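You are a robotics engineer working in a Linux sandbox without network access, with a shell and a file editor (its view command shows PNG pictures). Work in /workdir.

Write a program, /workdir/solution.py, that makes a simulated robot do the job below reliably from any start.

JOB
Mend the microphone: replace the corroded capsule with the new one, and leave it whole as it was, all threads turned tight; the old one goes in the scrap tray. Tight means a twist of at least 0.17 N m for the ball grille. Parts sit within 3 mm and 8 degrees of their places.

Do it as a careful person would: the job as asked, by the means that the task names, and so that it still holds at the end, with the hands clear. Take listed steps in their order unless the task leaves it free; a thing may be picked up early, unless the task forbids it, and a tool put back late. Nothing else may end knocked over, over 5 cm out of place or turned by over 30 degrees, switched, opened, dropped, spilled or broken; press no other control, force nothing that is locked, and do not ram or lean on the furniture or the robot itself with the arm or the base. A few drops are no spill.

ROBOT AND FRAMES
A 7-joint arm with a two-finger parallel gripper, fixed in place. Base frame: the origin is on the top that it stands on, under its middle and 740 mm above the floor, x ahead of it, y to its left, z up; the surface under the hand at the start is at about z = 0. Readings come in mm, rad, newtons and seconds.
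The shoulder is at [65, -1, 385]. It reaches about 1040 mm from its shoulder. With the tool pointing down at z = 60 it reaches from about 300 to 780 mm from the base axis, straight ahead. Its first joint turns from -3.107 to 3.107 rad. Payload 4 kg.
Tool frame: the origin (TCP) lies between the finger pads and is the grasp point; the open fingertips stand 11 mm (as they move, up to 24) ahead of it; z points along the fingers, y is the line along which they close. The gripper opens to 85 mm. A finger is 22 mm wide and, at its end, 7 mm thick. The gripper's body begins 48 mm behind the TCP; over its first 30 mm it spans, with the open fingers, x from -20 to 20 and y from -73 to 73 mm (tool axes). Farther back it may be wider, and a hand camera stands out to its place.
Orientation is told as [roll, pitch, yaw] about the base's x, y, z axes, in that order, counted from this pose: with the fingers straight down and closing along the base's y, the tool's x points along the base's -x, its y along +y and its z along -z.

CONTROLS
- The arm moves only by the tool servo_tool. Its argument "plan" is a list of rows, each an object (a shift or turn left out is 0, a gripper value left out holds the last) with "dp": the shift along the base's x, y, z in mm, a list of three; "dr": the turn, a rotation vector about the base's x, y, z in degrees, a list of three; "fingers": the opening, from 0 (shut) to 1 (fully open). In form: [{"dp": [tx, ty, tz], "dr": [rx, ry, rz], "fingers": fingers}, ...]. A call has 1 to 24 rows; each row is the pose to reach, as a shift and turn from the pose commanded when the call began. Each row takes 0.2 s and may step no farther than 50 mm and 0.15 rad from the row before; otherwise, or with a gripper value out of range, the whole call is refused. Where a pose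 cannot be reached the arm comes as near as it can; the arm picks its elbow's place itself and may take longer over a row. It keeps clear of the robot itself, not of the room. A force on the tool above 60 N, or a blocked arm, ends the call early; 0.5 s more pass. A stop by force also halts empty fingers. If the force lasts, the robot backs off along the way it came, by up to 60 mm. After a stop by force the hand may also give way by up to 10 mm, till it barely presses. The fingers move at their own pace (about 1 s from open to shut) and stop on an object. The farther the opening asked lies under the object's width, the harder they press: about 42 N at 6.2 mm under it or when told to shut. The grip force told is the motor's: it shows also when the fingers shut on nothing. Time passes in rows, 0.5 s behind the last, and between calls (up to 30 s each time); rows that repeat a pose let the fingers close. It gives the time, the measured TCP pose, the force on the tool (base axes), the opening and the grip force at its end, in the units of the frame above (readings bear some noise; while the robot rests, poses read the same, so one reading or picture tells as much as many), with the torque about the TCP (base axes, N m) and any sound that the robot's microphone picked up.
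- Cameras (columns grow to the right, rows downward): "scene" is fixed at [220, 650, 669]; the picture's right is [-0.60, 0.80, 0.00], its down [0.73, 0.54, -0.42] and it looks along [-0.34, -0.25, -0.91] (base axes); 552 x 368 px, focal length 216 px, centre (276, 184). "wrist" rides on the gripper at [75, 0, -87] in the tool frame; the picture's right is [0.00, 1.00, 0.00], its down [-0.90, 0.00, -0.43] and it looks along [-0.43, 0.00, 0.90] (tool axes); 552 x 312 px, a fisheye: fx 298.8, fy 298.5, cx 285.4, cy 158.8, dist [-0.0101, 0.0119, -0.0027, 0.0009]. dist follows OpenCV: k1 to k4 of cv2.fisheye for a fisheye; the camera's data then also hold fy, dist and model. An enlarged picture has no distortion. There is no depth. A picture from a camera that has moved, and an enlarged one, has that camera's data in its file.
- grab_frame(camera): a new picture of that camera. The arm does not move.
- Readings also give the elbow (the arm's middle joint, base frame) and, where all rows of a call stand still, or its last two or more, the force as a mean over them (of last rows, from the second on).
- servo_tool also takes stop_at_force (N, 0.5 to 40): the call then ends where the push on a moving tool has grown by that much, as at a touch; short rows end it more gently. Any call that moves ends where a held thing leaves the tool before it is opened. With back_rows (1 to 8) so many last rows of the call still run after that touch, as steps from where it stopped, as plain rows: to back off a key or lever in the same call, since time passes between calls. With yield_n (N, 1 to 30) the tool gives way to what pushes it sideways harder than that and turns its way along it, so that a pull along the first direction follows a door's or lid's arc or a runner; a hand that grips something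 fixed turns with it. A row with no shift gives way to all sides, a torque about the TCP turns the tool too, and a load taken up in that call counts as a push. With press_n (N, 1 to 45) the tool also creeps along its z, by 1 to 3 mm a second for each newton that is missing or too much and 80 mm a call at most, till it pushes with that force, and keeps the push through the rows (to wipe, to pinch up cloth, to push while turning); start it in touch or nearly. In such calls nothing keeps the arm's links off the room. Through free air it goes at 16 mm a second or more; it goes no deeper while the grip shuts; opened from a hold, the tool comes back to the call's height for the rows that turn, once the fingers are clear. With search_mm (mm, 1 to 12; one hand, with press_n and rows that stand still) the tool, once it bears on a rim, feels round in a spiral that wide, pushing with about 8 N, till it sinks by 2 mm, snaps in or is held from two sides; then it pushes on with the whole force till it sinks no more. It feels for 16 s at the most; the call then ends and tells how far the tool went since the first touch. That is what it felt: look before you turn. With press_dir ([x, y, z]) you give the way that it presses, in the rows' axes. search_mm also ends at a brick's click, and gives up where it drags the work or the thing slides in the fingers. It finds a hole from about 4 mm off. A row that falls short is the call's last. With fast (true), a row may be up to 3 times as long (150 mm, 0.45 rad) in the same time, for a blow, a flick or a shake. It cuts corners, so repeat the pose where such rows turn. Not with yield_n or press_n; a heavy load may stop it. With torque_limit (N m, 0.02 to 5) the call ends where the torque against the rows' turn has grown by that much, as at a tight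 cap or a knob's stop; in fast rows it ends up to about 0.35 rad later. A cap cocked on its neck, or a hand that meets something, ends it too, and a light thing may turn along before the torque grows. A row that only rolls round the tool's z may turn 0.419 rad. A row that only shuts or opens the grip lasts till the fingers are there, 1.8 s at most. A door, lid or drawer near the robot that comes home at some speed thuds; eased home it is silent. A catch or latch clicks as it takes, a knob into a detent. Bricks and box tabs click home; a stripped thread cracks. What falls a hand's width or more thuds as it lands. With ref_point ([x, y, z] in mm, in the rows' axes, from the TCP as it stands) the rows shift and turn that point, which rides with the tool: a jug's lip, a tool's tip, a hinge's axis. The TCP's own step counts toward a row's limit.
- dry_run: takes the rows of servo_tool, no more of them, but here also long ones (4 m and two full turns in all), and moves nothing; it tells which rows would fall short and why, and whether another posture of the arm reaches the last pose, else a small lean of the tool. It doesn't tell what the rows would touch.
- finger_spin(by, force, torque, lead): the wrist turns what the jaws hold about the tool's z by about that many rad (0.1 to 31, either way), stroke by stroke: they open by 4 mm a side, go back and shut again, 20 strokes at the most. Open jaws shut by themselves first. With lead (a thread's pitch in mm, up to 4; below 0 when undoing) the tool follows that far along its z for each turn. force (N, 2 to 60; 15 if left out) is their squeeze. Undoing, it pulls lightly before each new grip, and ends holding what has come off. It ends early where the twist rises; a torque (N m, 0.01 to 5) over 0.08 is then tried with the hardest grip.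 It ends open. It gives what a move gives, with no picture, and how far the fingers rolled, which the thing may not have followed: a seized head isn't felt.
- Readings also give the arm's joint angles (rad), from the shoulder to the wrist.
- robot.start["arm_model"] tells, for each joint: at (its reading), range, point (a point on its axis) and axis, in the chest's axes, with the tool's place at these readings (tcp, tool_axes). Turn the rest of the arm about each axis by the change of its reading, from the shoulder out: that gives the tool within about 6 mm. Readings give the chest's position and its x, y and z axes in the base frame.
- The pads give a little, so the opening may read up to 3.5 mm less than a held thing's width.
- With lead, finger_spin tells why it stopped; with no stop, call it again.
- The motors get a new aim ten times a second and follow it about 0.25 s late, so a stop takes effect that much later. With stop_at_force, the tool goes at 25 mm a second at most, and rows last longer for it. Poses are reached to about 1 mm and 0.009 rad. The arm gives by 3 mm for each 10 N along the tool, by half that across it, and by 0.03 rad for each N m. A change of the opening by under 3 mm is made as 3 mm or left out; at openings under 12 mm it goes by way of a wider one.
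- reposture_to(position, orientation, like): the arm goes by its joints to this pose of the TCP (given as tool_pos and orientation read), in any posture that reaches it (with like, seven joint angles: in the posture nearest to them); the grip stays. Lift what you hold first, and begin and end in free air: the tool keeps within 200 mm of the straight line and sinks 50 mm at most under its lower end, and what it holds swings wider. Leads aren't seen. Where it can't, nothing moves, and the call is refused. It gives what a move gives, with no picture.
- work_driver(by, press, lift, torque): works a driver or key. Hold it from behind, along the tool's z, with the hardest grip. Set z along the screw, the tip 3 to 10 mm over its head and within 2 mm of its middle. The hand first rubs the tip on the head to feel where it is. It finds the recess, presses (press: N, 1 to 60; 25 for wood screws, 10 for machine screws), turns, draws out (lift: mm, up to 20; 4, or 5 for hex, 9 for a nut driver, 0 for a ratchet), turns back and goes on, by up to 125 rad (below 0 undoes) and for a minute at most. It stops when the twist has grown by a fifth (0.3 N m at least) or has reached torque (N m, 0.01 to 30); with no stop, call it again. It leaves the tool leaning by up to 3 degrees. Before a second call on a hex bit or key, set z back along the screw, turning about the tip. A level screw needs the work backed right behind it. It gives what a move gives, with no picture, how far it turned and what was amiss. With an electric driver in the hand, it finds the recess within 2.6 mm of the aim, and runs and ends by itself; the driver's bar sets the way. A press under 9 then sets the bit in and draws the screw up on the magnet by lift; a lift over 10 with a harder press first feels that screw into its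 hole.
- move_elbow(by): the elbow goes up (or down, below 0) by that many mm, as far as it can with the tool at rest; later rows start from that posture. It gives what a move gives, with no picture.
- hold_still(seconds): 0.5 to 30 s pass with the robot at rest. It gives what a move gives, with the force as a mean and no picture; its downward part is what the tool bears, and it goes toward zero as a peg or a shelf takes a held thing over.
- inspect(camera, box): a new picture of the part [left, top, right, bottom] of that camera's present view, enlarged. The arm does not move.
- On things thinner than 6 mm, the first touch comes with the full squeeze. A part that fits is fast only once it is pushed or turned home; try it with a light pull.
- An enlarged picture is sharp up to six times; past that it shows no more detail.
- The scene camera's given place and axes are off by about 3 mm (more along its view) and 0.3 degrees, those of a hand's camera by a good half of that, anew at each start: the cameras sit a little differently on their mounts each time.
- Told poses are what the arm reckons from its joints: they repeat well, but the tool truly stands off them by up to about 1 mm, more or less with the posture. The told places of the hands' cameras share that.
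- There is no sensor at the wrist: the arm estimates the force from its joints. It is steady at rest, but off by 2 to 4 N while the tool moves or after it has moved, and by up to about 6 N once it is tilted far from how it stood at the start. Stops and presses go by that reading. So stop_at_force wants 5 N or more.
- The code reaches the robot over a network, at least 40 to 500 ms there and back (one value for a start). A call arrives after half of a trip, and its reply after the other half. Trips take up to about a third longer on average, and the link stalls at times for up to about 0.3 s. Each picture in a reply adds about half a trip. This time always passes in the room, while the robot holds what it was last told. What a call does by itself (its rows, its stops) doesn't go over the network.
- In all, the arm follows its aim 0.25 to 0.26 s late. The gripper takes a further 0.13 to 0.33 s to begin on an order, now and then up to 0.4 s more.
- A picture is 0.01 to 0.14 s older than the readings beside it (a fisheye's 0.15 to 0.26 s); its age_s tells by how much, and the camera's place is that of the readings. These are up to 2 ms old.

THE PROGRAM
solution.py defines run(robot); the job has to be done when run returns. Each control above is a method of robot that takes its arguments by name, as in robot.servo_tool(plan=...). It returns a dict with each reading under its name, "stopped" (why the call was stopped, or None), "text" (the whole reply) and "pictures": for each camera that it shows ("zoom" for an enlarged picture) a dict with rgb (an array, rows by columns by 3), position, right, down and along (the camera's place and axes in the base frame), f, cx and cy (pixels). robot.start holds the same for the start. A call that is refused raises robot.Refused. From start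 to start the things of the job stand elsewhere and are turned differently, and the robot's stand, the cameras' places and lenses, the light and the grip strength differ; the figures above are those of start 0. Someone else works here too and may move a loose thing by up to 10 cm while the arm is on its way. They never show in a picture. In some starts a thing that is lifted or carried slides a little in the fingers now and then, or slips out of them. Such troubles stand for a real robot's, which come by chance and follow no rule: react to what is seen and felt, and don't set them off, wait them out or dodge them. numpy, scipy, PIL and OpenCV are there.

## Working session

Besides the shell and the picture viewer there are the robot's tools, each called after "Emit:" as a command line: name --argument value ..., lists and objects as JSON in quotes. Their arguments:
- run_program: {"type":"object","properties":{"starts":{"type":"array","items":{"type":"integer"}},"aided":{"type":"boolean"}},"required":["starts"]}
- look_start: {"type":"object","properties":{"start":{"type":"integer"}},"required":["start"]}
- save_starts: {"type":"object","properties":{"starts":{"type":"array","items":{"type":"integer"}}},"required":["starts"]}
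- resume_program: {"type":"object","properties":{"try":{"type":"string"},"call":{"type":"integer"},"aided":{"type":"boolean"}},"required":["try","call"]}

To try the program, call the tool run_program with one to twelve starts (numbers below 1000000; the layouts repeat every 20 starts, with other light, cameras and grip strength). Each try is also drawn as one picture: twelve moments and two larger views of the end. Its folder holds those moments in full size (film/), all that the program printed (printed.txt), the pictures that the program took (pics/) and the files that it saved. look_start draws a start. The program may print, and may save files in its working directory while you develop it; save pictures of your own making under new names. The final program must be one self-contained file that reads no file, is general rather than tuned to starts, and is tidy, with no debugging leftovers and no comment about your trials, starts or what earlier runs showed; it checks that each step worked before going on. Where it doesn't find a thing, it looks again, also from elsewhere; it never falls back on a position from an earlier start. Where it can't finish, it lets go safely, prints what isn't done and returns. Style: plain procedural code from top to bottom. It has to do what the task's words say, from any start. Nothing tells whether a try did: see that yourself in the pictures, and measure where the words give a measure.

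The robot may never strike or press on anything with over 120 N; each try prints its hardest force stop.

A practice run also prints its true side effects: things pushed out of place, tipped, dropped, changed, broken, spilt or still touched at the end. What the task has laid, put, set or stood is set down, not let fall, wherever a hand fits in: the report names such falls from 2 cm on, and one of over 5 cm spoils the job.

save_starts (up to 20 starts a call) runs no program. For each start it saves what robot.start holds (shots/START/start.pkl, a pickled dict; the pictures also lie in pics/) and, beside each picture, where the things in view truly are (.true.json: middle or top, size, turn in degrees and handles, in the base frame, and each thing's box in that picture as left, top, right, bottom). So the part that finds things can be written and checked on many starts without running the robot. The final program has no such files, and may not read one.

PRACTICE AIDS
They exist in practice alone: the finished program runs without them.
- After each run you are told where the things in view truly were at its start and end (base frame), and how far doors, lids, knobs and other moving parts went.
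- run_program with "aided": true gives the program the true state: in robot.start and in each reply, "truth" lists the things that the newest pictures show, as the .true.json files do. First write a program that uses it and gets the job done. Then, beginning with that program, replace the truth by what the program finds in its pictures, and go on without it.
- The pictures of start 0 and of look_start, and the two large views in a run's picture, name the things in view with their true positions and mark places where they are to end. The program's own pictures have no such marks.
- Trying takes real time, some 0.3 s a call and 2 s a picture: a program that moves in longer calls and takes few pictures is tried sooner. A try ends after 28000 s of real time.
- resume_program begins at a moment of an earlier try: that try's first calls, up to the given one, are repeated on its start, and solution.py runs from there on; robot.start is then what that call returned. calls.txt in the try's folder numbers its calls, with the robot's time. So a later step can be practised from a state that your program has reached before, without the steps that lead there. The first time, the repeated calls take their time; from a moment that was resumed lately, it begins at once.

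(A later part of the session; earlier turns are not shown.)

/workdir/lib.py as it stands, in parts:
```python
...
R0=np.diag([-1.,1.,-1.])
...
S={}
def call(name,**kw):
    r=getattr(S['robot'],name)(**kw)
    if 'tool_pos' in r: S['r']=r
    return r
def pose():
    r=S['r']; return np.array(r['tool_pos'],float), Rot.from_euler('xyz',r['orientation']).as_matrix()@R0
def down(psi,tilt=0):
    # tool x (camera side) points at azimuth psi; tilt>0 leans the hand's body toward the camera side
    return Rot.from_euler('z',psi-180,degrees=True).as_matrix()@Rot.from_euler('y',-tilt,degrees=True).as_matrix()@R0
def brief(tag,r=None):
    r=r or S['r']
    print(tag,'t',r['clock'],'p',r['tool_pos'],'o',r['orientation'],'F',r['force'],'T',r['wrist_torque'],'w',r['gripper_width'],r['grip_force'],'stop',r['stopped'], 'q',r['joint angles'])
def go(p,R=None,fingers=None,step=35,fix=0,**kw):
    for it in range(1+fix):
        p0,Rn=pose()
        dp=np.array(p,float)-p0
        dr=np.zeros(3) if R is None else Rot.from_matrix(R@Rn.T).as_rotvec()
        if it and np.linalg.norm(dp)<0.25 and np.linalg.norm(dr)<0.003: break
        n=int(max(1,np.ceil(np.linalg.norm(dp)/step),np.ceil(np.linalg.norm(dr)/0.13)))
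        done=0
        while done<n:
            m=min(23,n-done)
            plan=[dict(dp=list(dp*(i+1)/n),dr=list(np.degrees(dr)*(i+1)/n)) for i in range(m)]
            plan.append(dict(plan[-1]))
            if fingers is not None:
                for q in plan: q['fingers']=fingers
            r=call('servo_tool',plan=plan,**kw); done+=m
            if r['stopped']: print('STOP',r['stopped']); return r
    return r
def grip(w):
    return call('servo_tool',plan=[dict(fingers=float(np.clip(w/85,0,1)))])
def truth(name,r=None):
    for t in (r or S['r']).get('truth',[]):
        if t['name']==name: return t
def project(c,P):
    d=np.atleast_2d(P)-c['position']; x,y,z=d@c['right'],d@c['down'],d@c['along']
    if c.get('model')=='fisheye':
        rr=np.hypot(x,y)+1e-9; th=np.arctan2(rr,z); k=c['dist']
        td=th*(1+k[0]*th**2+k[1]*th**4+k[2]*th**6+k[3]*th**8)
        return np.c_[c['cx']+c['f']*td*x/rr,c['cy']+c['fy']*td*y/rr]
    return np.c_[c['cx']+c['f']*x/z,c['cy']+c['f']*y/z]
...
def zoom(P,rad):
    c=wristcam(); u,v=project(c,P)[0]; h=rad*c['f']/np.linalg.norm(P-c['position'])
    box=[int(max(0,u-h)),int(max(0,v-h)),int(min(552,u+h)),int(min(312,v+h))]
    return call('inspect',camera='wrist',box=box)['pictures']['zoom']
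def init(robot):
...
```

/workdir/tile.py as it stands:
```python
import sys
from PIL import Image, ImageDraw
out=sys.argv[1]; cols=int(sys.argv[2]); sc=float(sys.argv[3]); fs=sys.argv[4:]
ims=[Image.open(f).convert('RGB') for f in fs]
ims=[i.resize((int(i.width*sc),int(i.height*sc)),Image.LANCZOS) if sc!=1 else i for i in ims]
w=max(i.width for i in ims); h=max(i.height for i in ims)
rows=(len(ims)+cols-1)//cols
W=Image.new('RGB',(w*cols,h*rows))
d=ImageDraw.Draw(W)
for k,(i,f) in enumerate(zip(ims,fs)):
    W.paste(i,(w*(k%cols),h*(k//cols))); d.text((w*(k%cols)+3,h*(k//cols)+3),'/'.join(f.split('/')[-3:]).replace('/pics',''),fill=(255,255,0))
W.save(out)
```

View /tmp/t.png

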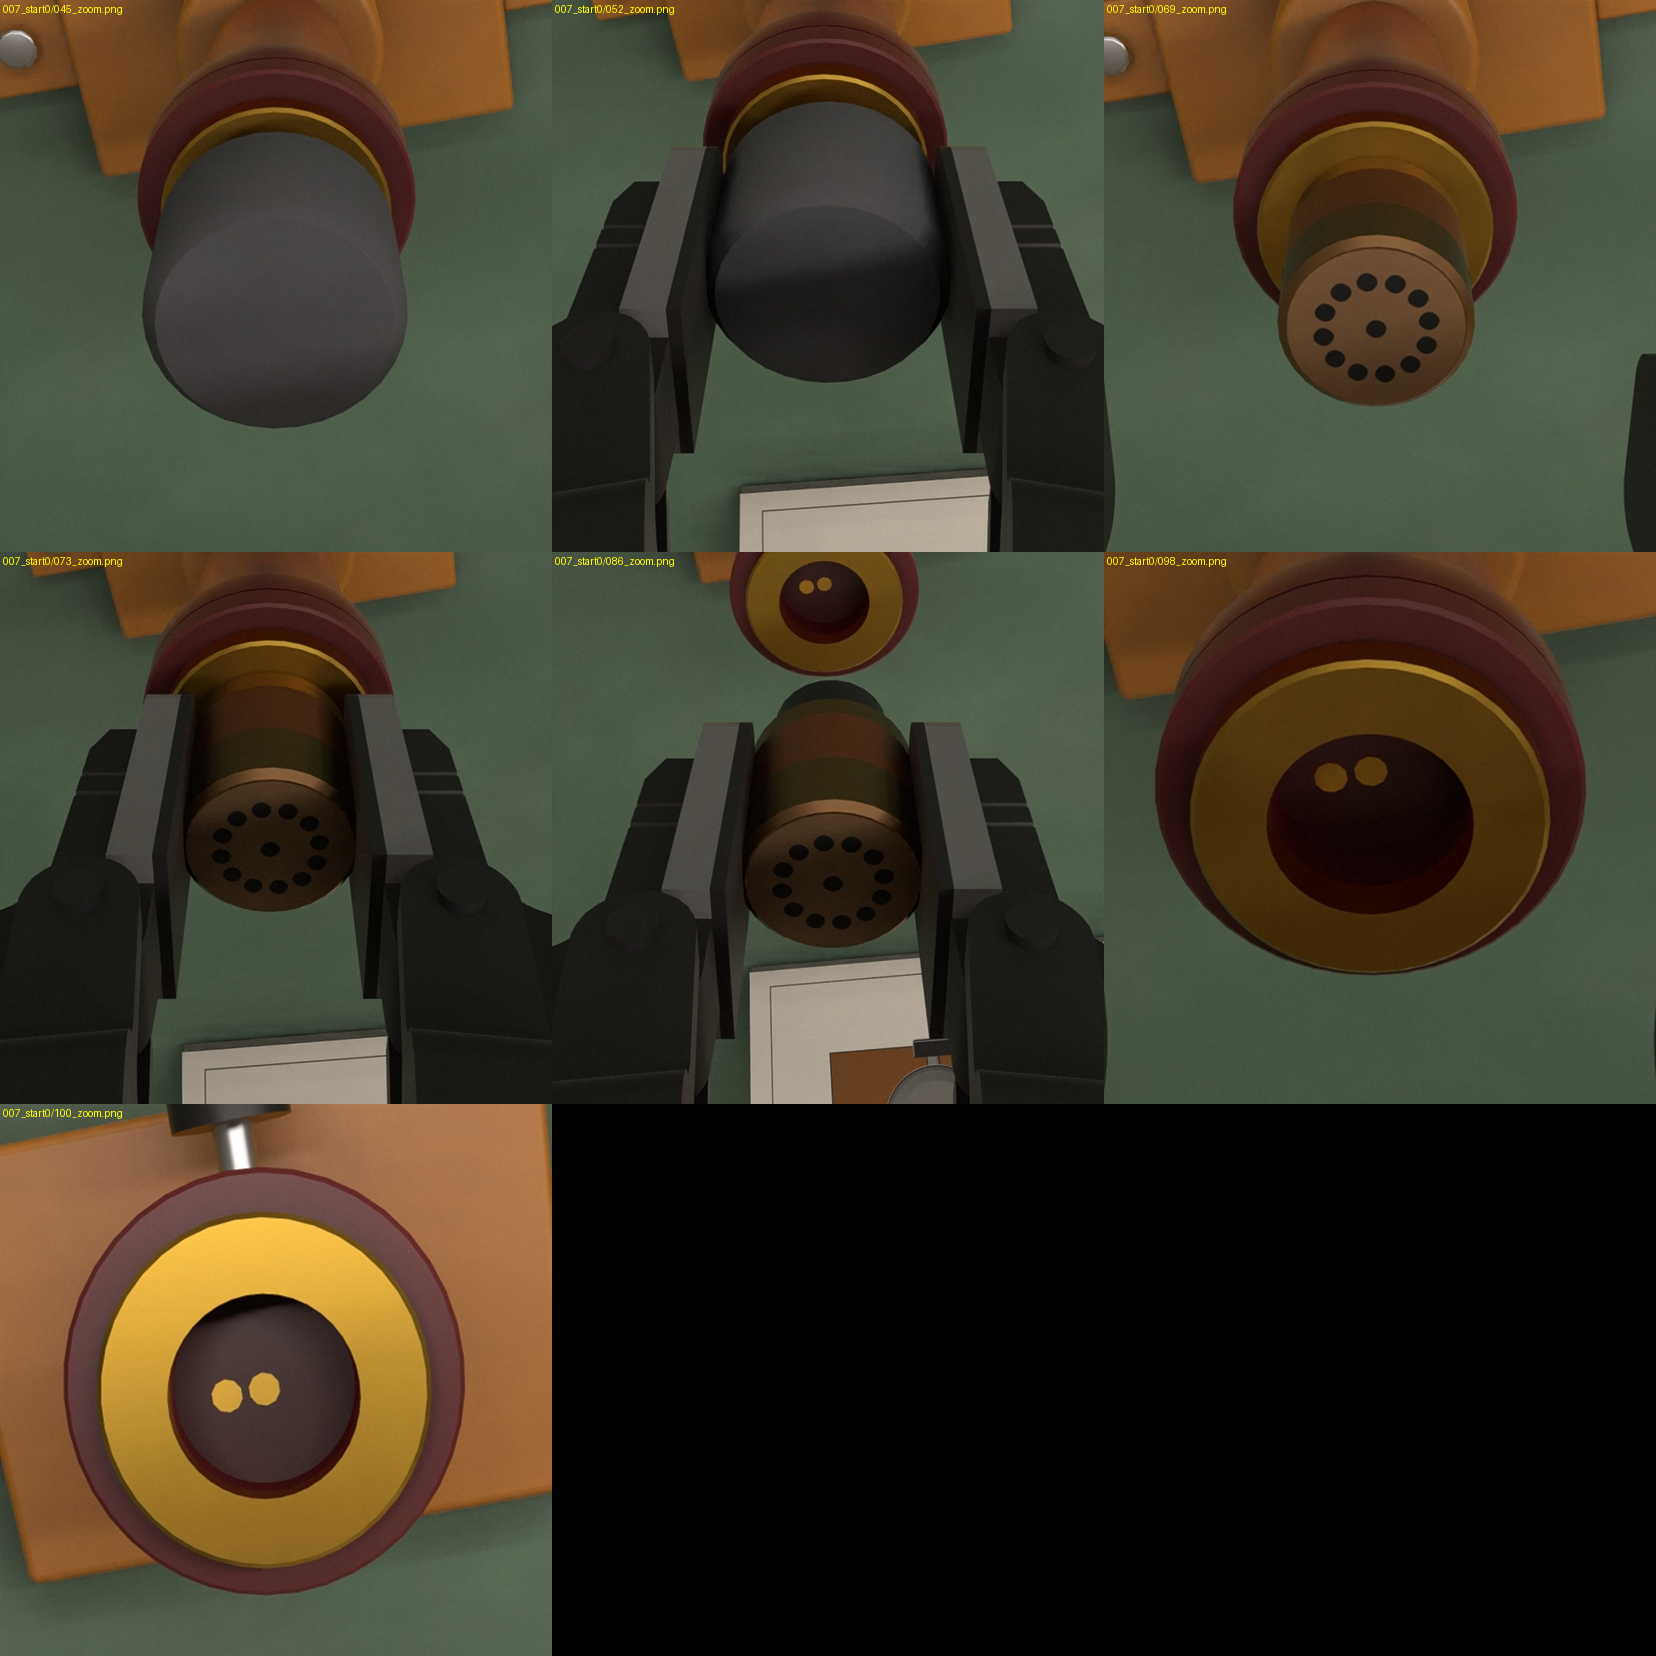

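```bash
cd /workdir; cat > m.py <<'EOF'
def run(robot):
    init(robot)
    sc=robot.start['pictures']['scene']
    P=np.array([560,0,300.])
    for psi,w in ((0,1),(90,1),(90,0.45)):
        go(P,down(psi),fingers=w)
        brief('x')
        u,v=project(sc,P+[0,0,110])[0]
        r=robot.inspect(camera='scene',box=[int(u-75),int(v-55),int(u+75),int(v+55)])
EOF
cat lib.py m.py > solution.py
```

```text
(no output)
```

Emit:
run_program --starts '[1]' --aided true

```text
start 1: the program ran to its end; ended at 12 s after 7 calls; force stops 0; side effects: none; picture: runs/008_start1/film.png
truly, at the start (base frame, mm): new capsule middle [698.0, 198.0, 12.0], turned 115.0 degrees; ball grille middle [580.0, 0.0, 145.0], turned 0.0 degrees; scrap tray top [487.0, 170.0, 4.0], turned -155.0 degrees; leaflet middle [598.0, 353.0, 133.0], turned -1.0 degrees; scrap tray middle [487.0, 170.0, 11.0], turned -155.0 degrees
truly, at the end (base frame, mm): new capsule middle [698.0, 198.0, 12.0], turned 115.0 degrees; ball grille middle [580.0, 0.0, 145.0], turned 0.0 degrees; scrap tray top [487.0, 170.0, 4.0], turned -155.0 degrees; scrap tray middle [487.0, 170.0, 11.0], turned -155.0 degrees; leaflet middle [598.0, 353.0, 133.0], turned -1.0 degrees
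x t 6.7 p [559.8, 0.3, 300.0] o [-0.002, -0.002, -3.138] F [0.8, -1.3, -1.5] T [0.16, -0.04, 0.31] w 85.0 0.1 stop None q [-0.002, 0.541, 0.003, 1.477, -0.003, 1.124, 0.009]
x t 10.4 p [559.8, -0.4, 299.9] o [0.004, 0.002, -1.572] F [3.0, -1.2, -0.7] T [0.26, 0.13, 0.07] w 85.0 0.1 stop None q [-0.239, 0.574, -0.384, 1.47, 0.225, 1.138, 1.388]
x t 11.7 p [560.2, 0.4, 299.6] o [0.002, 0.002, -1.572] F [1.8, -0.5, -0.9] T [0.11, 0.08, 0.07] w 38.6 0.0 stop None q [-0.237, 0.576, -0.384, 1.47, 0.225, 1.138, 1.384]
```

```bash
cd /workdir; d=$(ls -d runs/* | tail -1); cat > /tmp/o.py <<'EOF'
import sys,json,glob,re
sys.path.insert(0,'/workdir')
from lib import *
d=sys.argv[1]
ps=re.findall(r'p (\[.*?\]) o (\[.*?\])',open(d+'/printed.txt').read())
for k,(f,(p,o)) in enumerate(zip(sorted(glob.glob(d+'/pics/*zoom.png')),ps)):
    c={a:np.array(b) for a,b in json.load(open(f[:-3]+'json')).items()}
    im=cv2.imread(f); im=np.clip(255*(im/255.)**0.6,0,255).astype(np.uint8); im=cv2.resize(im,None,fx=1.4,fy=1.4)
    p=np.array(eval(p)); R=Rot.from_euler('xyz',eval(o)).as_matrix()@R0
    for z in range(0,-301,-50):
        for s in (-100,-50,0,50,100):
            P=p+R@([s,0,z] if k==0 else [0,s,z]); u,v=project(c,P)[0]*1.4
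            cv2.circle(im,(int(u),int(v)),2,(0,0,255) if s>0 else (0,255,0),-1)
    cv2.imwrite(f'/tmp/h{k}.png',im[:,150:620])
EOF
python3 /tmp/o.py $d; python3 tile.py /tmp/t.png 3 1 /tmp/h[012].png
```

```text
(no output)
```

View /tmp/t.png

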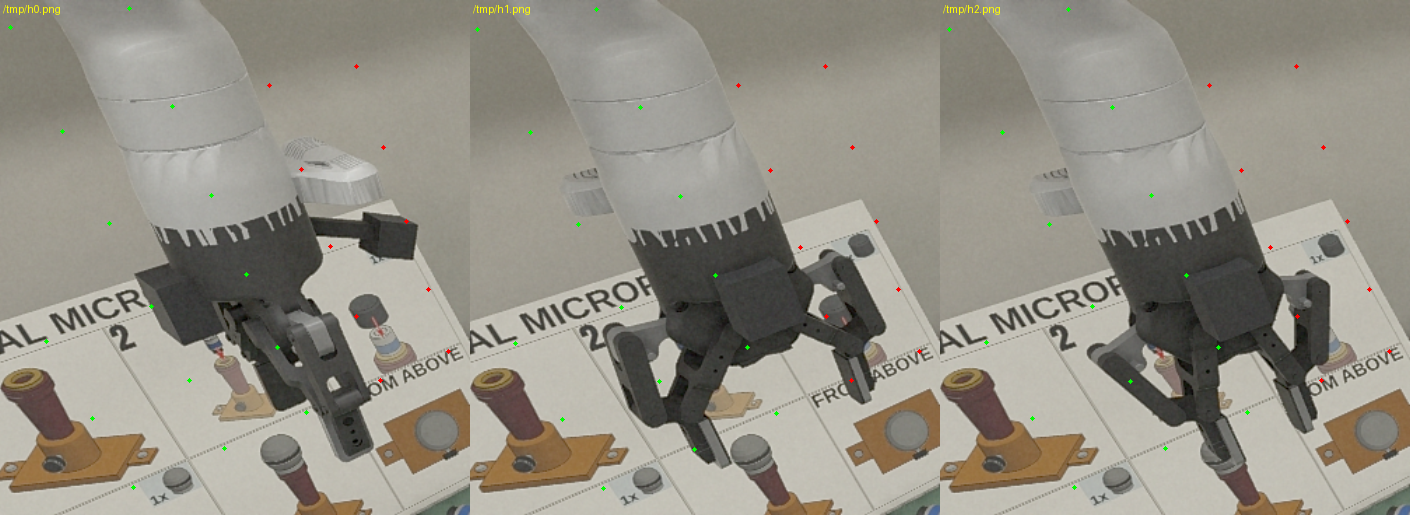

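```bash
cd /workdir; cat > m.py <<'EOF'
def run(robot):
    init(robot)
    P=np.array([520,-150,200.])
    go(P+[0,0,100],down(0))
    grip(24)
    for psi,tilt in ((0,0),(0,-45),(0,-60),(0,-70),(-90,0),(-90,45),(-90,60),(-90,70)):
        R=down(psi,tilt)
        go(P,R)
        if tilt or psi==0:
            go(P+[0,0,-95],R)
            r=go(P+[0,0,-195],R,stop_at_force=7)
            brief(f'{psi} {tilt}')
            go(P,R)
EOF
cat lib.py m.py > solution.py
```

```text
(no output)
```

Emit:
run_program --starts '[1]' --aided true

```text
start 1: the program ran to its end; ended at 77 s after 32 calls; force stops 0; side effects: none; picture: runs/009_start1/film.png
truly, at the start (base frame, mm): new capsule middle [698.0, 198.0, 12.0], turned 115.0 degrees; ball grille middle [580.0, 0.0, 145.0], turned 0.0 degrees; scrap tray top [487.0, 170.0, 4.0], turned -155.0 degrees; leaflet middle [598.0, 353.0, 133.0], turned -1.0 degrees; scrap tray middle [487.0, 170.0, 11.0], turned -155.0 degrees
truly, at the end (base frame, mm): new capsule middle [698.0, 198.0, 12.0], turned 115.0 degrees; ball grille middle [580.0, 0.0, 145.0], turned 0.0 degrees; scrap tray top [487.0, 170.0, 4.0], turned -155.0 degrees; scrap tray middle [487.0, 170.0, 11.0], turned -155.0 degrees
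pose now lies on the row's line, as far along as the tool got q [-0.963, 1.306, -0.485, 2.279, 0.187, -0.923, 0.801]
STOP stopped in row 3: the force on the tool changed by as much as was asked; the commanded pose now lies on the row's line, as far along as the tool got
0 -60 t 35.2 p [520.1, -150.4, 21.9] o [0.002, 1.053, -3.138] F [-1.1, -3.1, 2.9] T [0.27, -0.05, 0.73] w 23.8 0.7 stop stopped in row 3: the force on the tool changed by as much as was asked; the commanded pose now lies on the row's line, as far along as the tool got q [-1.114, 1.566, -0.452, 2.269, 0.545, -1.203, 0.885]
STOP stopped in row 3: the force on the tool changed by as much as was asked; the commanded pose now lies on the row's line, as far along as the tool got
0 -70 t 44.4 p [519.3, -150.5, 21.6] o [-0.004, 1.22, 3.136] F [-0.8, -3.5, 0.5] T [0.12, -0.08, 0.69] w 23.8 0.0 stop stopped in row 3: the force on the tool changed by as much as was asked; the commanded pose now lies on the row's line, as far along as the tool got q [-1.197, 1.709, -0.415, 2.203, 0.787, -1.295, 0.906]
STOP stopped in row 3: the force on the tool changed by as much as was asked; the commanded pose now lies on the row's line, as far along as the tool got
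-90 45 t 58.8 p [520.4, -149.5, 25.6] o [-0.002, -0.787, 1.573] F [3.1, 0.2, 2.7] T [-0.27, 0.2, 0.6] w 23.8 0.1 stop stopped in row 3: the force on the tool changed by as much as was asked; the commanded pose now lies on the row's line, as far along as the tool got q [-0.553, 1.306, 0.25, 1.223, -0.84, 1.363, -0.377]
STOP stopped in row 3: the force on the tool changed by as much as was asked; the commanded pose now lies on the row's line, as far along as the tool got
-90 60 t 67.4 p [520.6, -150.3, 33.0] o [-0.002, -1.039, 1.571] F [3.4, 0.6, 2.8] T [-0.56, 0.16, 0.81] w 23.8 0.1 stop stopped in row 3: the force on the tool changed by as much as was asked; the commanded pose now lies on the row's line, as far along as the tool got q [-0.658, 1.464, 0.19, 0.986, -0.859, 1.63, -0.421]
STOP stopped in row 2: the force on the tool changed by as much as was asked; the commanded pose now lies on the row's line, as far along as the tool got
-90 70 t 75.2 p [520.6, -150.7, 55.1] o [-0.007, -1.217, 1.576] F [3.9, -0.2, 4.0] T [-0.4, -0.03, 0.63] w 23.8 0.0 stop stopped in row 2: the force on the tool changed by as much as was asked; the commanded pose now lies on the row's line, as far along as the tool got q [-0.724, 1.557, 0.115, 0.827, -0.862, 1.808, -0.49]
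```

```bash
cd /workdir; d=$(ls -d runs/* | tail -1); grep -v STOP $d/printed.txt | sed 's/stop stopped.*got//'
```

```text
0 0 t 15.8 p [519.8, -150.1, 24.5] o [-0.001, -0.002, -3.138] F [2.2, -0.5, 1.8] T [0.16, 0.31, 0.28] w 23.8 0.1  q [-0.314, 0.983, 0.007, 1.717, -0.014, 0.445, 0.335]
0 -45 t 26.0 p [520.1, -150.9, 25.4] o [0.0, 0.787, -3.138] F [-0.1, -2.9, 2.4] T [0.22, -0.07, 0.5] w 23.8 0.2  q [-0.963, 1.306, -0.485, 2.279, 0.187, -0.923, 0.801]
0 -60 t 35.2 p [520.1, -150.4, 21.9] o [0.002, 1.053, -3.138] F [-1.1, -3.1, 2.9] T [0.27, -0.05, 0.73] w 23.8 0.7  q [-1.114, 1.566, -0.452, 2.269, 0.545, -1.203, 0.885]
0 -70 t 44.4 p [519.3, -150.5, 21.6] o [-0.004, 1.22, 3.136] F [-0.8, -3.5, 0.5] T [0.12, -0.08, 0.69] w 23.8 0.0  q [-1.197, 1.709, -0.415, 2.203, 0.787, -1.295, 0.906]
-90 45 t 58.8 p [520.4, -149.5, 25.6] o [-0.002, -0.787, 1.573] F [3.1, 0.2, 2.7] T [-0.27, 0.2, 0.6] w 23.8 0.1  q [-0.553, 1.306, 0.25, 1.223, -0.84, 1.363, -0.377]
-90 60 t 67.4 p [520.6, -150.3, 33.0] o [-0.002, -1.039, 1.571] F [3.4, 0.6, 2.8] T [-0.56, 0.16, 0.81] w 23.8 0.1  q [-0.658, 1.464, 0.19, 0.986, -0.859, 1.63, -0.421]
-90 70 t 75.2 p [520.6, -150.7, 55.1] o [-0.007, -1.217, 1.576] F [3.9, -0.2, 4.0] T [-0.4, -0.03, 0.63] w 23.8 0.0  q [-0.724, 1.557, 0.115, 0.827, -0.862, 1.808, -0.49]
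```

```bash
cd /workdir; sed -i "s/'stop',r\['stopped'\], 'q',r\['joint angles'\])/'stop',(r['stopped'] or '')[:60])/; s/print('STOP',r\['stopped'\]); //" lib.py; cat > m.py <<'EOF'
def look(tag,name):
    t=truth(name,call('grab_frame',camera='wrist')); print(tag,t and (t['centre'],t['yaw'],t['tilt'],t['foot_top_z'])); return t
def extra(r): print('   ',[l for l in r['text'].split('\n') if l.split(':')[0] not in ('clock','tool_pos','orientation','force','wrist_torque','gripper_width','grip_force','joint angles','elbow','chest position','chest axes',"joints allow a turn about the tool's z of")])
def run(robot):
    S['robot']=robot
    r=robot.hold_still(seconds=0.5); robot.start.update(r); init(robot)
    M=np.array([100,570,0.])
    C=np.array([223,393,12.]); a=np.array([np.cos(np.radians(136)),np.sin(np.radians(136)),0])
    go(M+[0,0,250],down(80)); go(C+[0,0,238],down(-44+30)); call('move_elbow',by=200)
    R=down(-44,-45)
    print(robot.dry_run(plan=[dict(dp=[0,500,0]),dict(dp=[0,0,0],dr=[0,0,-170])])['text'])
    # corner 2.5 mm over the table and 8 mm from the top face
    corner=C+a*(18.5-8)+[0,0,-9.5]
    P=corner-R@[-11,0,24]
    print(P)
    go(P+[0,0,120],R,fingers=42/85); go(P+[0,0,40],R); zoom(C,35)
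    go(P,R,stop_at_force=8); brief('at'); print(S['r']['joint angles'])
    grip(0); brief('grip'); zoom(C,35)
    go(P+[0,0,60],R); look('lift','new capsule')
    Q=np.array([150,420,0.])
    go(Q+[0,0,100],down(-20,45)); look('turned','new capsule'); print(S['r']['joint angles'])
    go(Q+[0,0,45]); zoom(Q+[0,0,35],35)
    go(Q+[0,0,15],stop_at_force=6); brief('set'); look('set','new capsule')
    grip(45); p,R=pose(); go(p+[0,0,80]); t=look('stood','new capsule')
    R=down(170)
    Q=np.array(t['centre'])*[1,1,0]
    go(Q+[0,0,120],down(-20)); go(Q+[0,0,120],down(75)); go(Q+[0,0,120],R); call('move_elbow',by=200)
    go(Q+[0,0,70],R); zoom(Q+[0,0,20],35)
    go(Q+[0,0,41],R); grip(0); brief('grip')
    go(Q+[0,0,190],R); go(M+[0,0,190],R); zoom(M+[0,0,160],45);
    go(M+[0,0,170],R); brief('over'); look('over','new capsule')
EOF
cat lib.py m.py > solution.py
```

```text
(no output)
```

Emit:
resume_program --try "007_start0" --call 86 --aided true

```text
start 0: the program ran to its end; ended at 266 s after 36 calls; force stops 0; side effects: mic capsule is still touched; mic capsule old was dropped, not set down; picture: runs/010_start0/film.png
truly, at the start (base frame, mm): new capsule middle [223.0, 393.0, 12.0], turned -44.0 degrees; ball grille middle [100.0, 570.0, 145.0], turned -90.0 degrees; scrap tray top [191.0, 823.0, 4.0], turned -87.0 degrees
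truly, at the end (base frame, mm): pop filter middle [-30.0, 601.0, 12.0], turned -88.0 degrees; new capsule middle [100.0, 570.0, 147.0], turned -20.0 degrees; ball grille middle [-30.0, 520.0, 27.0], turned -85.0 degrees; corroded capsule middle [10.0, 744.0, 12.0], turned 4.0 degrees; scrap tray top [194.0, 823.0, 4.0], turned -84.0 degrees; scrap tray middle [194.0, 823.0, 11.0], turned -84.0 degrees; leaflet middle [427.0, 701.0, 133.0], turned -94.0 degrees
would fall short: row 1, 2 (row 1: joint 4 at its end (1 is at the shoulder); short by 196.0 mm and 0.0 rad; another posture of the arm reaches the last pose)
[208.83448144 406.67948227  27.24873734]
at t 233.2 p [208.8, 406.4, 27.2] o [0.0, 0.785, 2.375] F [1.2, -0.2, -2.7] T [-0.11, -0.05, -0.28] w 42.0 0.0 stop 
[1.873, 1.309, 0.534, 1.377, 0.031, 1.091, -2.349]
grip t 234.6 p [208.7, 406.5, 27.4] o [0.0, 0.785, 2.375] F [1.1, -0.1, -2.5] T [-0.11, -0.04, -0.28] w 24.1 42.4 stop 
lift ([223.0, 393.0, 72.0], 41.0, 90, [60.0, 84.0])
turned ([135.0, 425.0, 80.0], -20.0, 0, [61.0, 98.0])
[0.501, 1.096, -0.559, 1.805, -0.379, 0.663, -0.869]
set t 242.3 p [150.2, 420.1, 38.8] o [0.003, -0.782, 2.793] F [-0.6, -2.1, 2.2] T [0.23, 0.0, -0.05] w 24.1 42.2 stop stopped in row 1: the force on the tool changed by as much a
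set ([136.0, 426.0, 19.0], -20.0, 0, [0.0, 37.0])
stood ([136.0, 426.0, 19.0], -20.0, 0, [0.0, 37.0])
grip t 260.9 p [136.2, 425.7, 41.3] o [0.005, -0.003, -0.173] F [-0.5, -0.8, 0.7] T [-0.03, 0.03, 0.08] w 23.4 41.8 stop 
over t 265.7 p [100.2, 570.2, 169.8] o [-0.003, 0.0, -0.175] F [-0.6, -0.4, -0.8] T [0.22, -0.1, 0.0] w 23.4 42.0 stop 
over ([100.0, 570.0, 147.0], -20.0, 1, [128.0, 166.0])
```

```bash
cd /workdir; d=$(ls -d runs/* | tail -1); head -12 $d/printed.txt | cut -c1-500; tail -1 $d/calls.txt; python3 tile.py /tmp/t.png 3 0.7 $(ls $d/pics/*zoom.png | tail -5)
```

```text
would fall short: row 1, 2 (row 1: joint 4 at its end (1 is at the shoulder); short by 196.0 mm and 0.0 rad; another posture of the arm reaches the last pose)
[208.83448144 406.67948227  27.24873734]
at t 233.2 p [208.8, 406.4, 27.2] o [0.0, 0.785, 2.375] F [1.2, -0.2, -2.7] T [-0.11, -0.05, -0.28] w 42.0 0.0 stop 
[1.873, 1.309, 0.534, 1.377, 0.031, 1.091, -2.349]
grip t 234.6 p [208.7, 406.5, 27.4] o [0.0, 0.785, 2.375] F [1.1, -0.1, -2.5] T [-0.11, -0.04, -0.28] w 24.1 42.4 stop 
lift ([223.0, 393.0, 72.0], 41.0, 90, [60.0, 84.0])
turned ([135.0, 425.0, 80.0], -20.0, 0, [61.0, 98.0])
[0.501, 1.096, -0.559, 1.805, -0.379, 0.663, -0.869]
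set t 242.3 p [150.2, 420.1, 38.8] o [0.003, -0.782, 2.793] F [-0.6, -2.1, 2.2] T [0.23, 0.0, -0.05] w 24.1 42.2 stop stopped in row 1: the force on the tool changed by as much a
set ([136.0, 426.0, 19.0], -20.0, 0, [0.0, 37.0])
stood ([136.0, 426.0, 19.0], -20.0, 0, [0.0, 37.0])
grip t 260.9 p [136.2, 425.7, 41.3] o [0.005, -0.003, -0.173] F [-0.5, -0.8, 0.7] T [-0.03, 0.03, 0.08] w 23.4 41.8 stop 
122 265.8 s grab_frame
```

View /tmp/t.png

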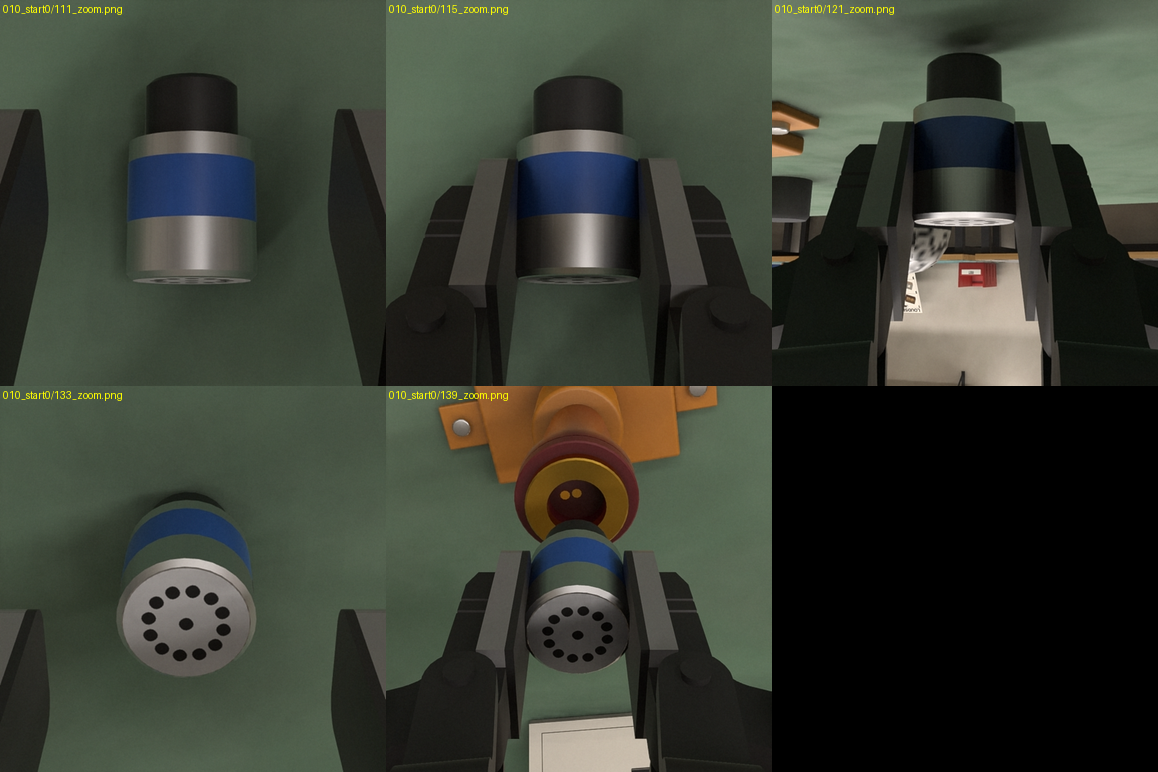

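```bash
cd /workdir; cat >> lib.py <<'EOF'
def look(tag,name):
    t=truth(name,call('grab_frame',camera='wrist')); print(tag,t and (t['centre'],t['yaw'],t['tilt'],t['foot_top_z'])); return t
def extra(r): print('   ',[l for l in r['text'].split('\n') if l.split(':')[0] not in ('clock','tool_pos','orientation','force','wrist_torque','gripper_width','grip_force','joint angles','elbow','chest position','chest axes',"joints allow a turn about the tool's z of")])
def resume(robot):
    S['robot']=robot
    r=robot.hold_still(seconds=0.5); robot.start.update(r); init(robot)
EOF
cat > m.py <<'EOF'
def run(robot):
    resume(robot)
    M=np.array([100,570,0.]); R=down(170)
    for off in (4,3,2,1.2,0):
        go(M+[off,0,170],R)
        go(M+[off,0,148],R,stop_at_force=6); brief(f'off {off}')
        if off: go(M+[off,0,170],R)
    look('in','new capsule')
    for i in range(9):
        r=call('servo_tool',plan=[dict(dp=[0,0,-1.5])]*3); brief('push'); extra(r)
    look('in','new capsule')
    for i in range(6):
        r=call('servo_tool',plan=[dict(dp=[0,0,2.5])]*3); brief('pull')
    look('in','new capsule')
    grip(50); go(M+[0,0,200],R); zoom(M+[0,0,135],35); look('in','new capsule')
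    F=np.array([-30,601,0.])
    go(F+[0,0,200],R); go(F+[0,0,60],R); zoom(F+[0,0,12],35); go(F+[0,0,27],R)
    for w in (36,31,28,25): grip(w); brief('g%d'%w)
    zoom(F+[0,0,12],35)
    grip(36); grip(30)
    go(F+[0,0,200],R); go(M+[0,0,200],R); look('over','pop filter')
    for off in (4,3,2,1.2,0):
        go(M+[off,0,182],R)
        go(M+[off,0,155],R,stop_at_force=5); brief(f'off {off}'); look('on','pop filter')
        if off: go(M+[off,0,182],R)
    grip(50); go(M+[0,0,200],R); look('on','pop filter')
EOF
cat lib.py m.py > solution.py
```

```text
(no output)
```

Emit:
resume_program --try "010_start0" --call 122 --aided true

```text
start 0: the program ran to its end; ended at 340 s after 74 calls; force stops 0; side effects: mic capsule old was dropped, not set down; picture: runs/011_start0/film.png
truly, at the start (base frame, mm): new capsule middle [223.0, 393.0, 12.0], turned -44.0 degrees; ball grille middle [100.0, 570.0, 145.0], turned -90.0 degrees; scrap tray top [191.0, 823.0, 4.0], turned -87.0 degrees
truly, at the end (base frame, mm): pop filter middle [99.0, 570.0, 144.0], turned -87.0 degrees; ball grille middle [-30.0, 520.0, 27.0], turned -85.0 degrees; corroded capsule middle [10.0, 744.0, 12.0], turned 4.0 degrees; scrap tray top [194.0, 823.0, 4.0], turned -84.0 degrees; scrap tray middle [194.0, 823.0, 11.0], turned -84.0 degrees; leaflet middle [427.0, 701.0, 133.0], turned -94.0 degrees
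3, 154.0] o [0.0, -0.002, -0.175] F [-0.8, -8.1, 19.4] T [-0.04, -0.15, 0.12] w 23.4 42.1 stop 
pull t 296.5 p [100.2, 570.2, 154.0] o [0.0, -0.002, -0.175] F [-0.5, -6.1, 14.5] T [0.01, -0.14, 0.12] w 23.4 41.9 stop 
pull t 297.8 p [100.2, 570.2, 154.1] o [0.0, -0.002, -0.175] F [-0.5, -4.9, 11.2] T [0.06, -0.14, 0.12] w 23.4 41.5 stop 
pull t 299.0 p [100.1, 570.1, 154.1] o [0.0, -0.002, -0.175] F [-0.4, -3.0, 6.2] T [0.13, -0.15, 0.11] w 23.4 41.5 stop 
pull t 300.3 p [100.1, 570.0, 154.2] o [0.0, 0.0, -0.175] F [-0.4, -1.7, 2.9] T [0.18, -0.16, 0.12] w 23.4 42.0 stop 
pull t 301.5 p [100.1, 569.9, 155.6] o [0.0, 0.0, -0.175] F [-0.3, -0.1, -0.6] T [0.08, -0.13, 0.06] w 23.4 41.8 stop 
in ([100.0, 570.0, 133.0], -20.0, 0, [115.0, 152.0])
in ([100.0, 570.0, 132.0], -21.0, 0, [113.0, 150.0])
g36 t 310.1 p [-30.4, 600.7, 27.8] o [-0.002, 0.004, -0.173] F [-1.3, -1.4, -1.2] T [0.3, -0.16, 0.02] w 36.4 0.1 stop 
g31 t 311.1 p [-30.4, 600.7, 27.8] o [-0.002, 0.004, -0.173] F [-1.2, -1.4, -1.2] T [0.3, -0.15, 0.01] w 31.5 0.8 stop 
g28 t 312.1 p [-30.5, 600.8, 28.0] o [-0.002, 0.004, -0.173] F [-1.2, -1.4, -0.6] T [0.3, -0.14, 0.01] w 27.6 3.6 stop 
g25 t 313.1 p [-30.5, 600.9, 28.1] o [-0.002, 0.004, -0.173] F [-1.1, -2.0, 1.3] T [0.26, -0.15, 0.01] w 25.9 4.9 stop 
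over ([101.0, 570.0, 185.0], -87.0, 0, [173.0, 197.0])
off 4 t 321.6 p [104.6, 570.7, 164.3] o [0.0, 0.0, -0.174] F [-1.2, 0.0, 1.3] T [0.14, -0.24, 0.21] w 31.1 4.9 stop stopped in row 1: the held thing left the tool; the commande
on ([104.0, 571.0, 157.0], -86.0, 24, [138.0, 177.0])
off 3 t 325.1 p [103.8, 570.5, 173.3] o [-0.002, 0.0, -0.174] F [-1.3, -0.6, -1.2] T [0.16, -0.18, -0.15] w 31.5 5.9 stop stopped in row 1: the force on the tool changed by as much a
on ([104.0, 571.0, 167.0], -87.0, 16, [150.0, 184.0])
off 2 t 329.1 p [102.7, 569.9, 161.0] o [0.002, 0.0, -0.174] F [-0.2, -1.3, 0.7] T [0.1, 0.06, 0.19] w 31.5 6.6 stop stopped in row 2: the force on the tool changed by as much a
on ([103.0, 570.0, 155.0], -87.0, 16, [138.0, 172.0])
off 1.2 t 332.7 p [100.7, 569.5, 170.6] o [-0.002, 0.0, -0.176] F [0.0, -0.7, 0.7] T [0.11, 0.12, -0.07] w 30.1 1.0 stop stopped in row 1: the force on the tool changed by as much a
on ([101.0, 570.0, 165.0], -87.0, 10, [150.0, 181.0])
off 0 t 336.8 p [99.6, 569.9, 154.9] o [-0.002, 0.0, -0.176] F [-0.8, 0.5, 0.9] T [-0.18, -0.01, -0.05] w 30.1 0.7 stop 
on ([99.0, 570.0, 152.0], -86.0, 0, [140.0, 164.0])
on ([99.0, 570.0, 144.0], -87.0, 0, [132.0, 156.0])
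```

```bash
cd /workdir; d=$(ls -d runs/* | tail -1); sed 's/ o \[[^]]*\]//; s/ T \[[^]]*\]//' $d/printed.txt | cut -c1-150 | head -32; tail -1 $d/calls.txt; python3 tile.py /tmp/t.png 3 0.7 $(ls $d/pics/*zoom.png | tail -3)
```

```text
off 4 t 269.4 p [103.6, 570.5, 164.0] F [-0.7, 0.7, -0.1] w 23.4 41.9 stop stopped in row 1: the force on the tool changed by as much a
off 3 t 272.7 p [102.6, 570.6, 164.0] F [-1.0, -0.4, 0.8] w 23.4 41.2 stop stopped in row 1: the force on the tool changed by as much a
off 2 t 276.1 p [102.0, 570.8, 164.2] F [-0.4, -0.5, 1.0] w 23.4 41.8 stop stopped in row 1: the force on the tool changed by as much a
off 1.2 t 279.4 p [100.7, 570.3, 163.0] F [-0.5, -0.5, 0.0] w 23.4 41.2 stop stopped in row 1: the force on the tool changed by as much a
off 0 t 283.0 p [99.9, 569.9, 154.2] F [-0.5, -1.4, 0.9] w 23.4 42.5 stop stopped in row 2: the force on the tool changed by as much a
in ([100.0, 570.0, 132.0], -20.0, 0, [113.0, 150.0])
push t 284.4 p [100.0, 570.0, 154.2] F [-0.5, -1.6, 2.7] w 23.4 41.7 stop 
    ['mean force: [-0.55, -1.69, 2.59]']
push t 285.6 p [100.1, 570.0, 154.1] F [-0.6, -2.8, 6.1] w 23.4 42.2 stop 
    ['mean force: [-0.54, -2.81, 6.02]']
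push t 286.8 p [100.1, 570.1, 154.1] F [-0.5, -3.5, 7.8] w 23.4 41.6 stop 
    ['mean force: [-0.56, -3.51, 7.75]']
push t 288.0 p [100.2, 570.2, 154.1] F [-0.6, -4.7, 11.1] w 23.4 41.8 stop 
    ['mean force: [-0.63, -4.77, 10.95]']
push t 289.2 p [100.2, 570.2, 154.1] F [-0.7, -5.4, 12.8] w 23.4 42.0 stop 
    ['mean force: [-0.7, -5.44, 12.73]']
push t 290.4 p [100.2, 570.2, 154.0] F [-0.8, -6.7, 16.1] w 23.4 41.4 stop 
    ['mean force: [-0.76, -6.71, 15.98]']
push t 291.6 p [100.2, 570.2, 154.0] F [-0.8, -7.5, 17.8] w 23.4 41.7 stop 
    ['mean force: [-0.79, -7.44, 17.76]']
push t 292.8 p [100.2, 570.3, 154.0] F [-0.8, -8.8, 21.1] w 23.4 42.2 stop 
    ['mean force: [-0.82, -8.79, 20.96]']
push t 294.0 p [100.2, 570.3, 154.0] F [-0.8, -9.4, 22.8] w 23.4 41.3 stop 
    ['mean force: [-0.83, -9.47, 22.76]']
in ([100.0, 571.0, 132.0], -20.0, 0, [113.0, 150.0])
pull t 295.3 p [100.2, 570.3, 154.0] F [-0.8, -8.1, 19.4] w 23.4 42.1 stop 
pull t 296.5 p [100.2, 570.2, 154.0] F [-0.5, -6.1, 14.5] w 23.4 41.9 stop 
pull t 297.8 p [100.2, 570.2, 154.1] F [-0.5, -4.9, 11.2] w 23.4 41.5 stop 
pull t 299.0 p [100.1, 570.1, 154.1] F [-0.4, -3.0, 6.2] w 23.4 41.5 stop 
pull t 300.3 p [100.1, 570.0, 154.2] F [-0.4, -1.7, 2.9] w 23.4 42.0 stop 
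pull t 301.5 p [100.1, 569.9, 155.6] F [-0.3, -0.1, -0.6] w 23.4 41.8 stop 
in ([100.0, 570.0, 133.0], -20.0, 0, [115.0, 152.0])
196 339.5 s grab_frame
```

View /tmp/t.png

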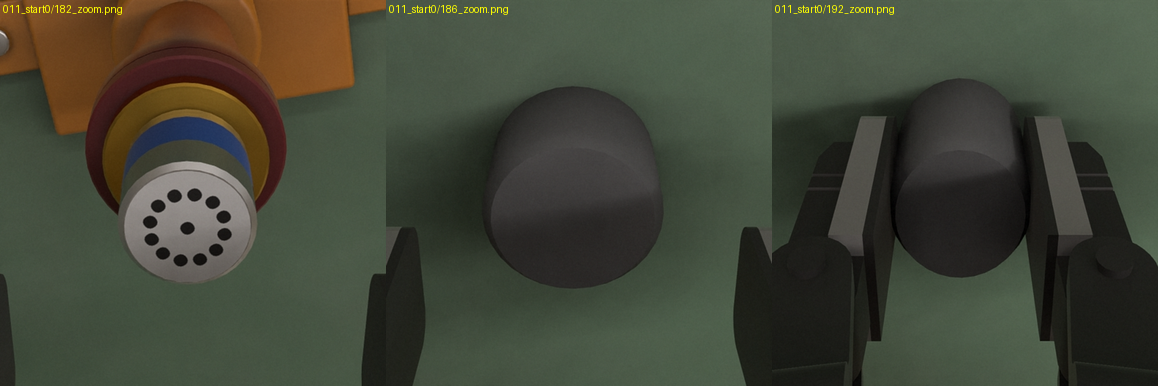

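```bash
cd /workdir; grep -n " 294\.[0-9] s" runs/011_start0/calls.txt; cat > m.py <<'EOF'
def run(robot):
    resume(robot)
    M=np.array([100,570,0.]); R=down(170)
    for i in range(8):
        r=call('servo_tool',plan=[dict(dp=[0,0.4,-2])]*2); brief('push'); extra(r)
        if r['force'][2]>46: break
    look('in','new capsule')
    for i in range(12):
        r=call('servo_tool',plan=[dict(dp=[0,-0.6,3])]*2); brief('pull')
        if r['force'][2]<-6 or r['tool_pos'][2]>156: break
    look('in','new capsule')
EOF
cat lib.py m.py > solution.py
```

```text
148:148 294.0 s servo_tool
149:149 294.1 s grab_frame
```

Emit:
resume_program --try "011_start0" --call 149 --aided true

```text
start 0: the program ran to its end; ended at 313 s after 21 calls; force stops 0; side effects: mic capsule is still touched; mic capsule old was dropped, not set down; picture: runs/012_start0/film.png
truly, at the start (base frame, mm): new capsule middle [223.0, 393.0, 12.0], turned -44.0 degrees; ball grille middle [100.0, 570.0, 145.0], turned -90.0 degrees; scrap tray top [191.0, 823.0, 4.0], turned -87.0 degrees
truly, at the end (base frame, mm): pop filter middle [-30.0, 601.0, 12.0], turned -88.0 degrees; new capsule middle [100.0, 570.0, 131.0], turned -21.0 degrees; ball grille middle [-30.0, 520.0, 27.0], turned -85.0 degrees; corroded capsule middle [10.0, 744.0, 12.0], turned 4.0 degrees; scrap tray top [194.0, 823.0, 4.0], turned -84.0 degrees; scrap tray middle [194.0, 823.0, 11.0], turned -84.0 degrees; leaflet middle [427.0, 701.0, 133.0], turned -94.0 degrees
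push t 296.4 p [99.9, 570.4, 154.0] o [0.0, -0.002, -0.174] F [-0.9, -10.8, 26.0] T [-0.12, -0.16, 0.12] w 23.4 41.8 stop 
    []
push t 297.6 p [99.9, 570.4, 154.0] o [0.0, -0.002, -0.174] F [-0.9, -12.1, 29.3] T [-0.15, -0.14, 0.11] w 23.4 41.8 stop 
    []
push t 298.6 p [100.0, 569.8, 152.1] o [-0.003, -0.002, -0.175] F [-0.1, -14.7, 30.4] T [-0.17, -0.05, 0.13] w 23.4 41.8 stop 
    ['heard: snap']
push t 299.6 p [100.0, 569.9, 151.5] o [-0.003, -0.002, -0.173] F [-1.0, -15.5, 32.7] T [-0.2, -0.04, 0.13] w 23.4 41.2 stop 
    []
push t 300.6 p [99.9, 570.0, 149.5] o [-0.005, -0.002, -0.175] F [-0.7, -17.1, 34.3] T [-0.27, -0.17, 0.18] w 23.4 42.1 stop 
    []
push t 301.6 p [99.6, 569.9, 147.9] o [-0.007, -0.001, -0.173] F [-1.7, -17.6, 34.9] T [-0.37, -0.19, 0.11] w 23.4 41.3 stop 
    []
push t 302.6 p [99.6, 570.0, 146.7] o [-0.005, -0.002, -0.173] F [-1.8, -19.0, 36.6] T [-0.31, -0.23, 0.15] w 23.4 42.0 stop 
    []
push t 303.6 p [99.6, 570.0, 146.7] o [-0.005, -0.002, -0.173] F [-1.9, -20.5, 39.9] T [-0.34, -0.23, 0.17] w 23.4 41.9 stop 
    []
in ([100.0, 570.0, 131.0], -20.0, 0, [112.0, 149.0])
pull t 304.8 p [99.6, 570.0, 146.7] o [-0.004, -0.002, -0.173] F [-1.6, -18.6, 35.2] T [-0.25, -0.22, 0.16] w 23.4 42.0 stop 
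pull t 305.8 p [99.6, 570.0, 146.7] o [-0.004, -0.002, -0.174] F [-0.8, -15.3, 29.6] T [-0.23, -0.24, 0.16] w 23.4 41.6 stop 
pull t 306.8 p [99.6, 569.8, 146.7] o [-0.002, 0.0, -0.174] F [-1.1, -12.6, 24.0] T [0.04, -0.15, 0.1] w 23.4 41.6 stop 
pull t 307.8 p [99.6, 569.8, 146.7] o [-0.002, 0.0, -0.174] F [-1.1, -9.8, 19.7] T [-0.16, -0.2, 0.19] w 23.4 42.0 stop 
pull t 308.8 p [99.6, 569.8, 146.7] o [-0.002, 0.0, -0.174] F [-0.8, -5.1, 13.4] T [-0.07, -0.2, 0.18] w 23.4 42.6 stop 
pull t 309.8 p [99.6, 569.7, 146.7] o [-0.002, 0.0, -0.174] F [-0.7, -2.8, 8.3] T [-0.02, -0.19, 0.15] w 23.4 41.5 stop 
pull t 310.8 p [99.6, 569.7, 146.7] o [0.0, 0.0, -0.174] F [-1.9, 2.0, 2.9] T [0.03, -0.19, 0.12] w 23.4 42.0 stop 
pull t 311.9 p [99.6, 569.7, 146.7] o [0.0, 0.0, -0.174] F [-0.9, 5.7, -2.6] T [0.06, -0.17, 0.18] w 23.4 42.2 stop 
pull t 312.9 p [99.6, 569.6, 146.7] o [0.0, 0.0, -0.174] F [-1.4, 9.4, -8.2] T [0.12, -0.17, 0.15] w 23.4 42.1 stop 
in ([100.0, 570.0, 131.0], -21.0, 0, [112.0, 149.0])
```

```bash
cd /workdir; d=$(ls -d runs/* | tail -1); sed 's/ o \[[^]]*\]//; s/ T \[[^]]*\]//' $d/printed.txt | cut -c1-150 | head -17; tail -1 $d/calls.txt
```

```text
push t 296.4 p [99.9, 570.4, 154.0] F [-0.9, -10.8, 26.0] w 23.4 41.8 stop 
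    []
push t 297.6 p [99.9, 570.4, 154.0] F [-0.9, -12.1, 29.3] w 23.4 41.8 stop 
    []
push t 298.6 p [100.0, 569.8, 152.1] F [-0.1, -14.7, 30.4] w 23.4 41.8 stop 
    ['heard: snap']
push t 299.6 p [100.0, 569.9, 151.5] F [-1.0, -15.5, 32.7] w 23.4 41.2 stop 
    []
push t 300.6 p [99.9, 570.0, 149.5] F [-0.7, -17.1, 34.3] w 23.4 42.1 stop 
    []
push t 301.6 p [99.6, 569.9, 147.9] F [-1.7, -17.6, 34.9] w 23.4 41.3 stop 
    []
push t 302.6 p [99.6, 570.0, 146.7] F [-1.8, -19.0, 36.6] w 23.4 42.0 stop 
    []
push t 303.6 p [99.6, 570.0, 146.7] F [-1.9, -20.5, 39.9] w 23.4 41.9 stop 
    []
in ([100.0, 570.0, 131.0], -20.0, 0, [112.0, 149.0])
170 313.0 s grab_frame
```

```bash
cd /workdir; cat > m.py <<'EOF'
def run(robot):
    resume(robot)
    M=np.array([100,570,0.]); R=down(170)
    call('servo_tool',plan=[dict(dp=[0,0,13])]*2); brief('eased')
    grip(40); go(M+[0,0,190],R); grip(0)
    go(M+[0,0,165],R,stop_at_force=6); brief('touch')
    u=np.array([40,570,0])/571.
    for i in range(14):
        r=call('servo_tool',plan=[dict(dp=list(-0.3*2.5*u+[0,0,-2.5]))]*2); brief('push'); print(r.get('heard'))
        if r['force'][2]>46: break
    go(M+[0,0,215],R); grip(50); go(M+[0,0,200],R); look('in','new capsule')
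    F=np.array([-30,601,0.])
    go(F+[0,0,200],R); go(F+[0,0,60],R); go(F+[0,0,26],R)
    for w in (36,31): grip(w); brief('g%d'%w)
    go(F+[0,0,200],R); go(M+[0,0,200],R); look('over','pop filter')
    go(M+[0,0,180],R,fix=1); brief('over')
    for z in range(8):
        call('servo_tool',plan=[dict(dp=[0,0,-3])]*2); brief('dn'); look('   ','pop filter')
    grip(50); go(M+[0,0,230],R,fingers=1); look('on','pop filter')
    G=np.array([-30,520,0.])
    go(G+[0,0,230],R); go(G+[0,0,100],R); zoom(G+[0,0,27],40); go(G+[0,0,29],R); grip(0); brief('grip')
    go(G+[0,0,230],R); go(M+[0,0,230],R);  go(M+[0,0,195],R); look('over','ball grille'); zoom(M+[0,0,185],45)
EOF
cat lib.py m.py > solution.py
```

```text
(no output)
```

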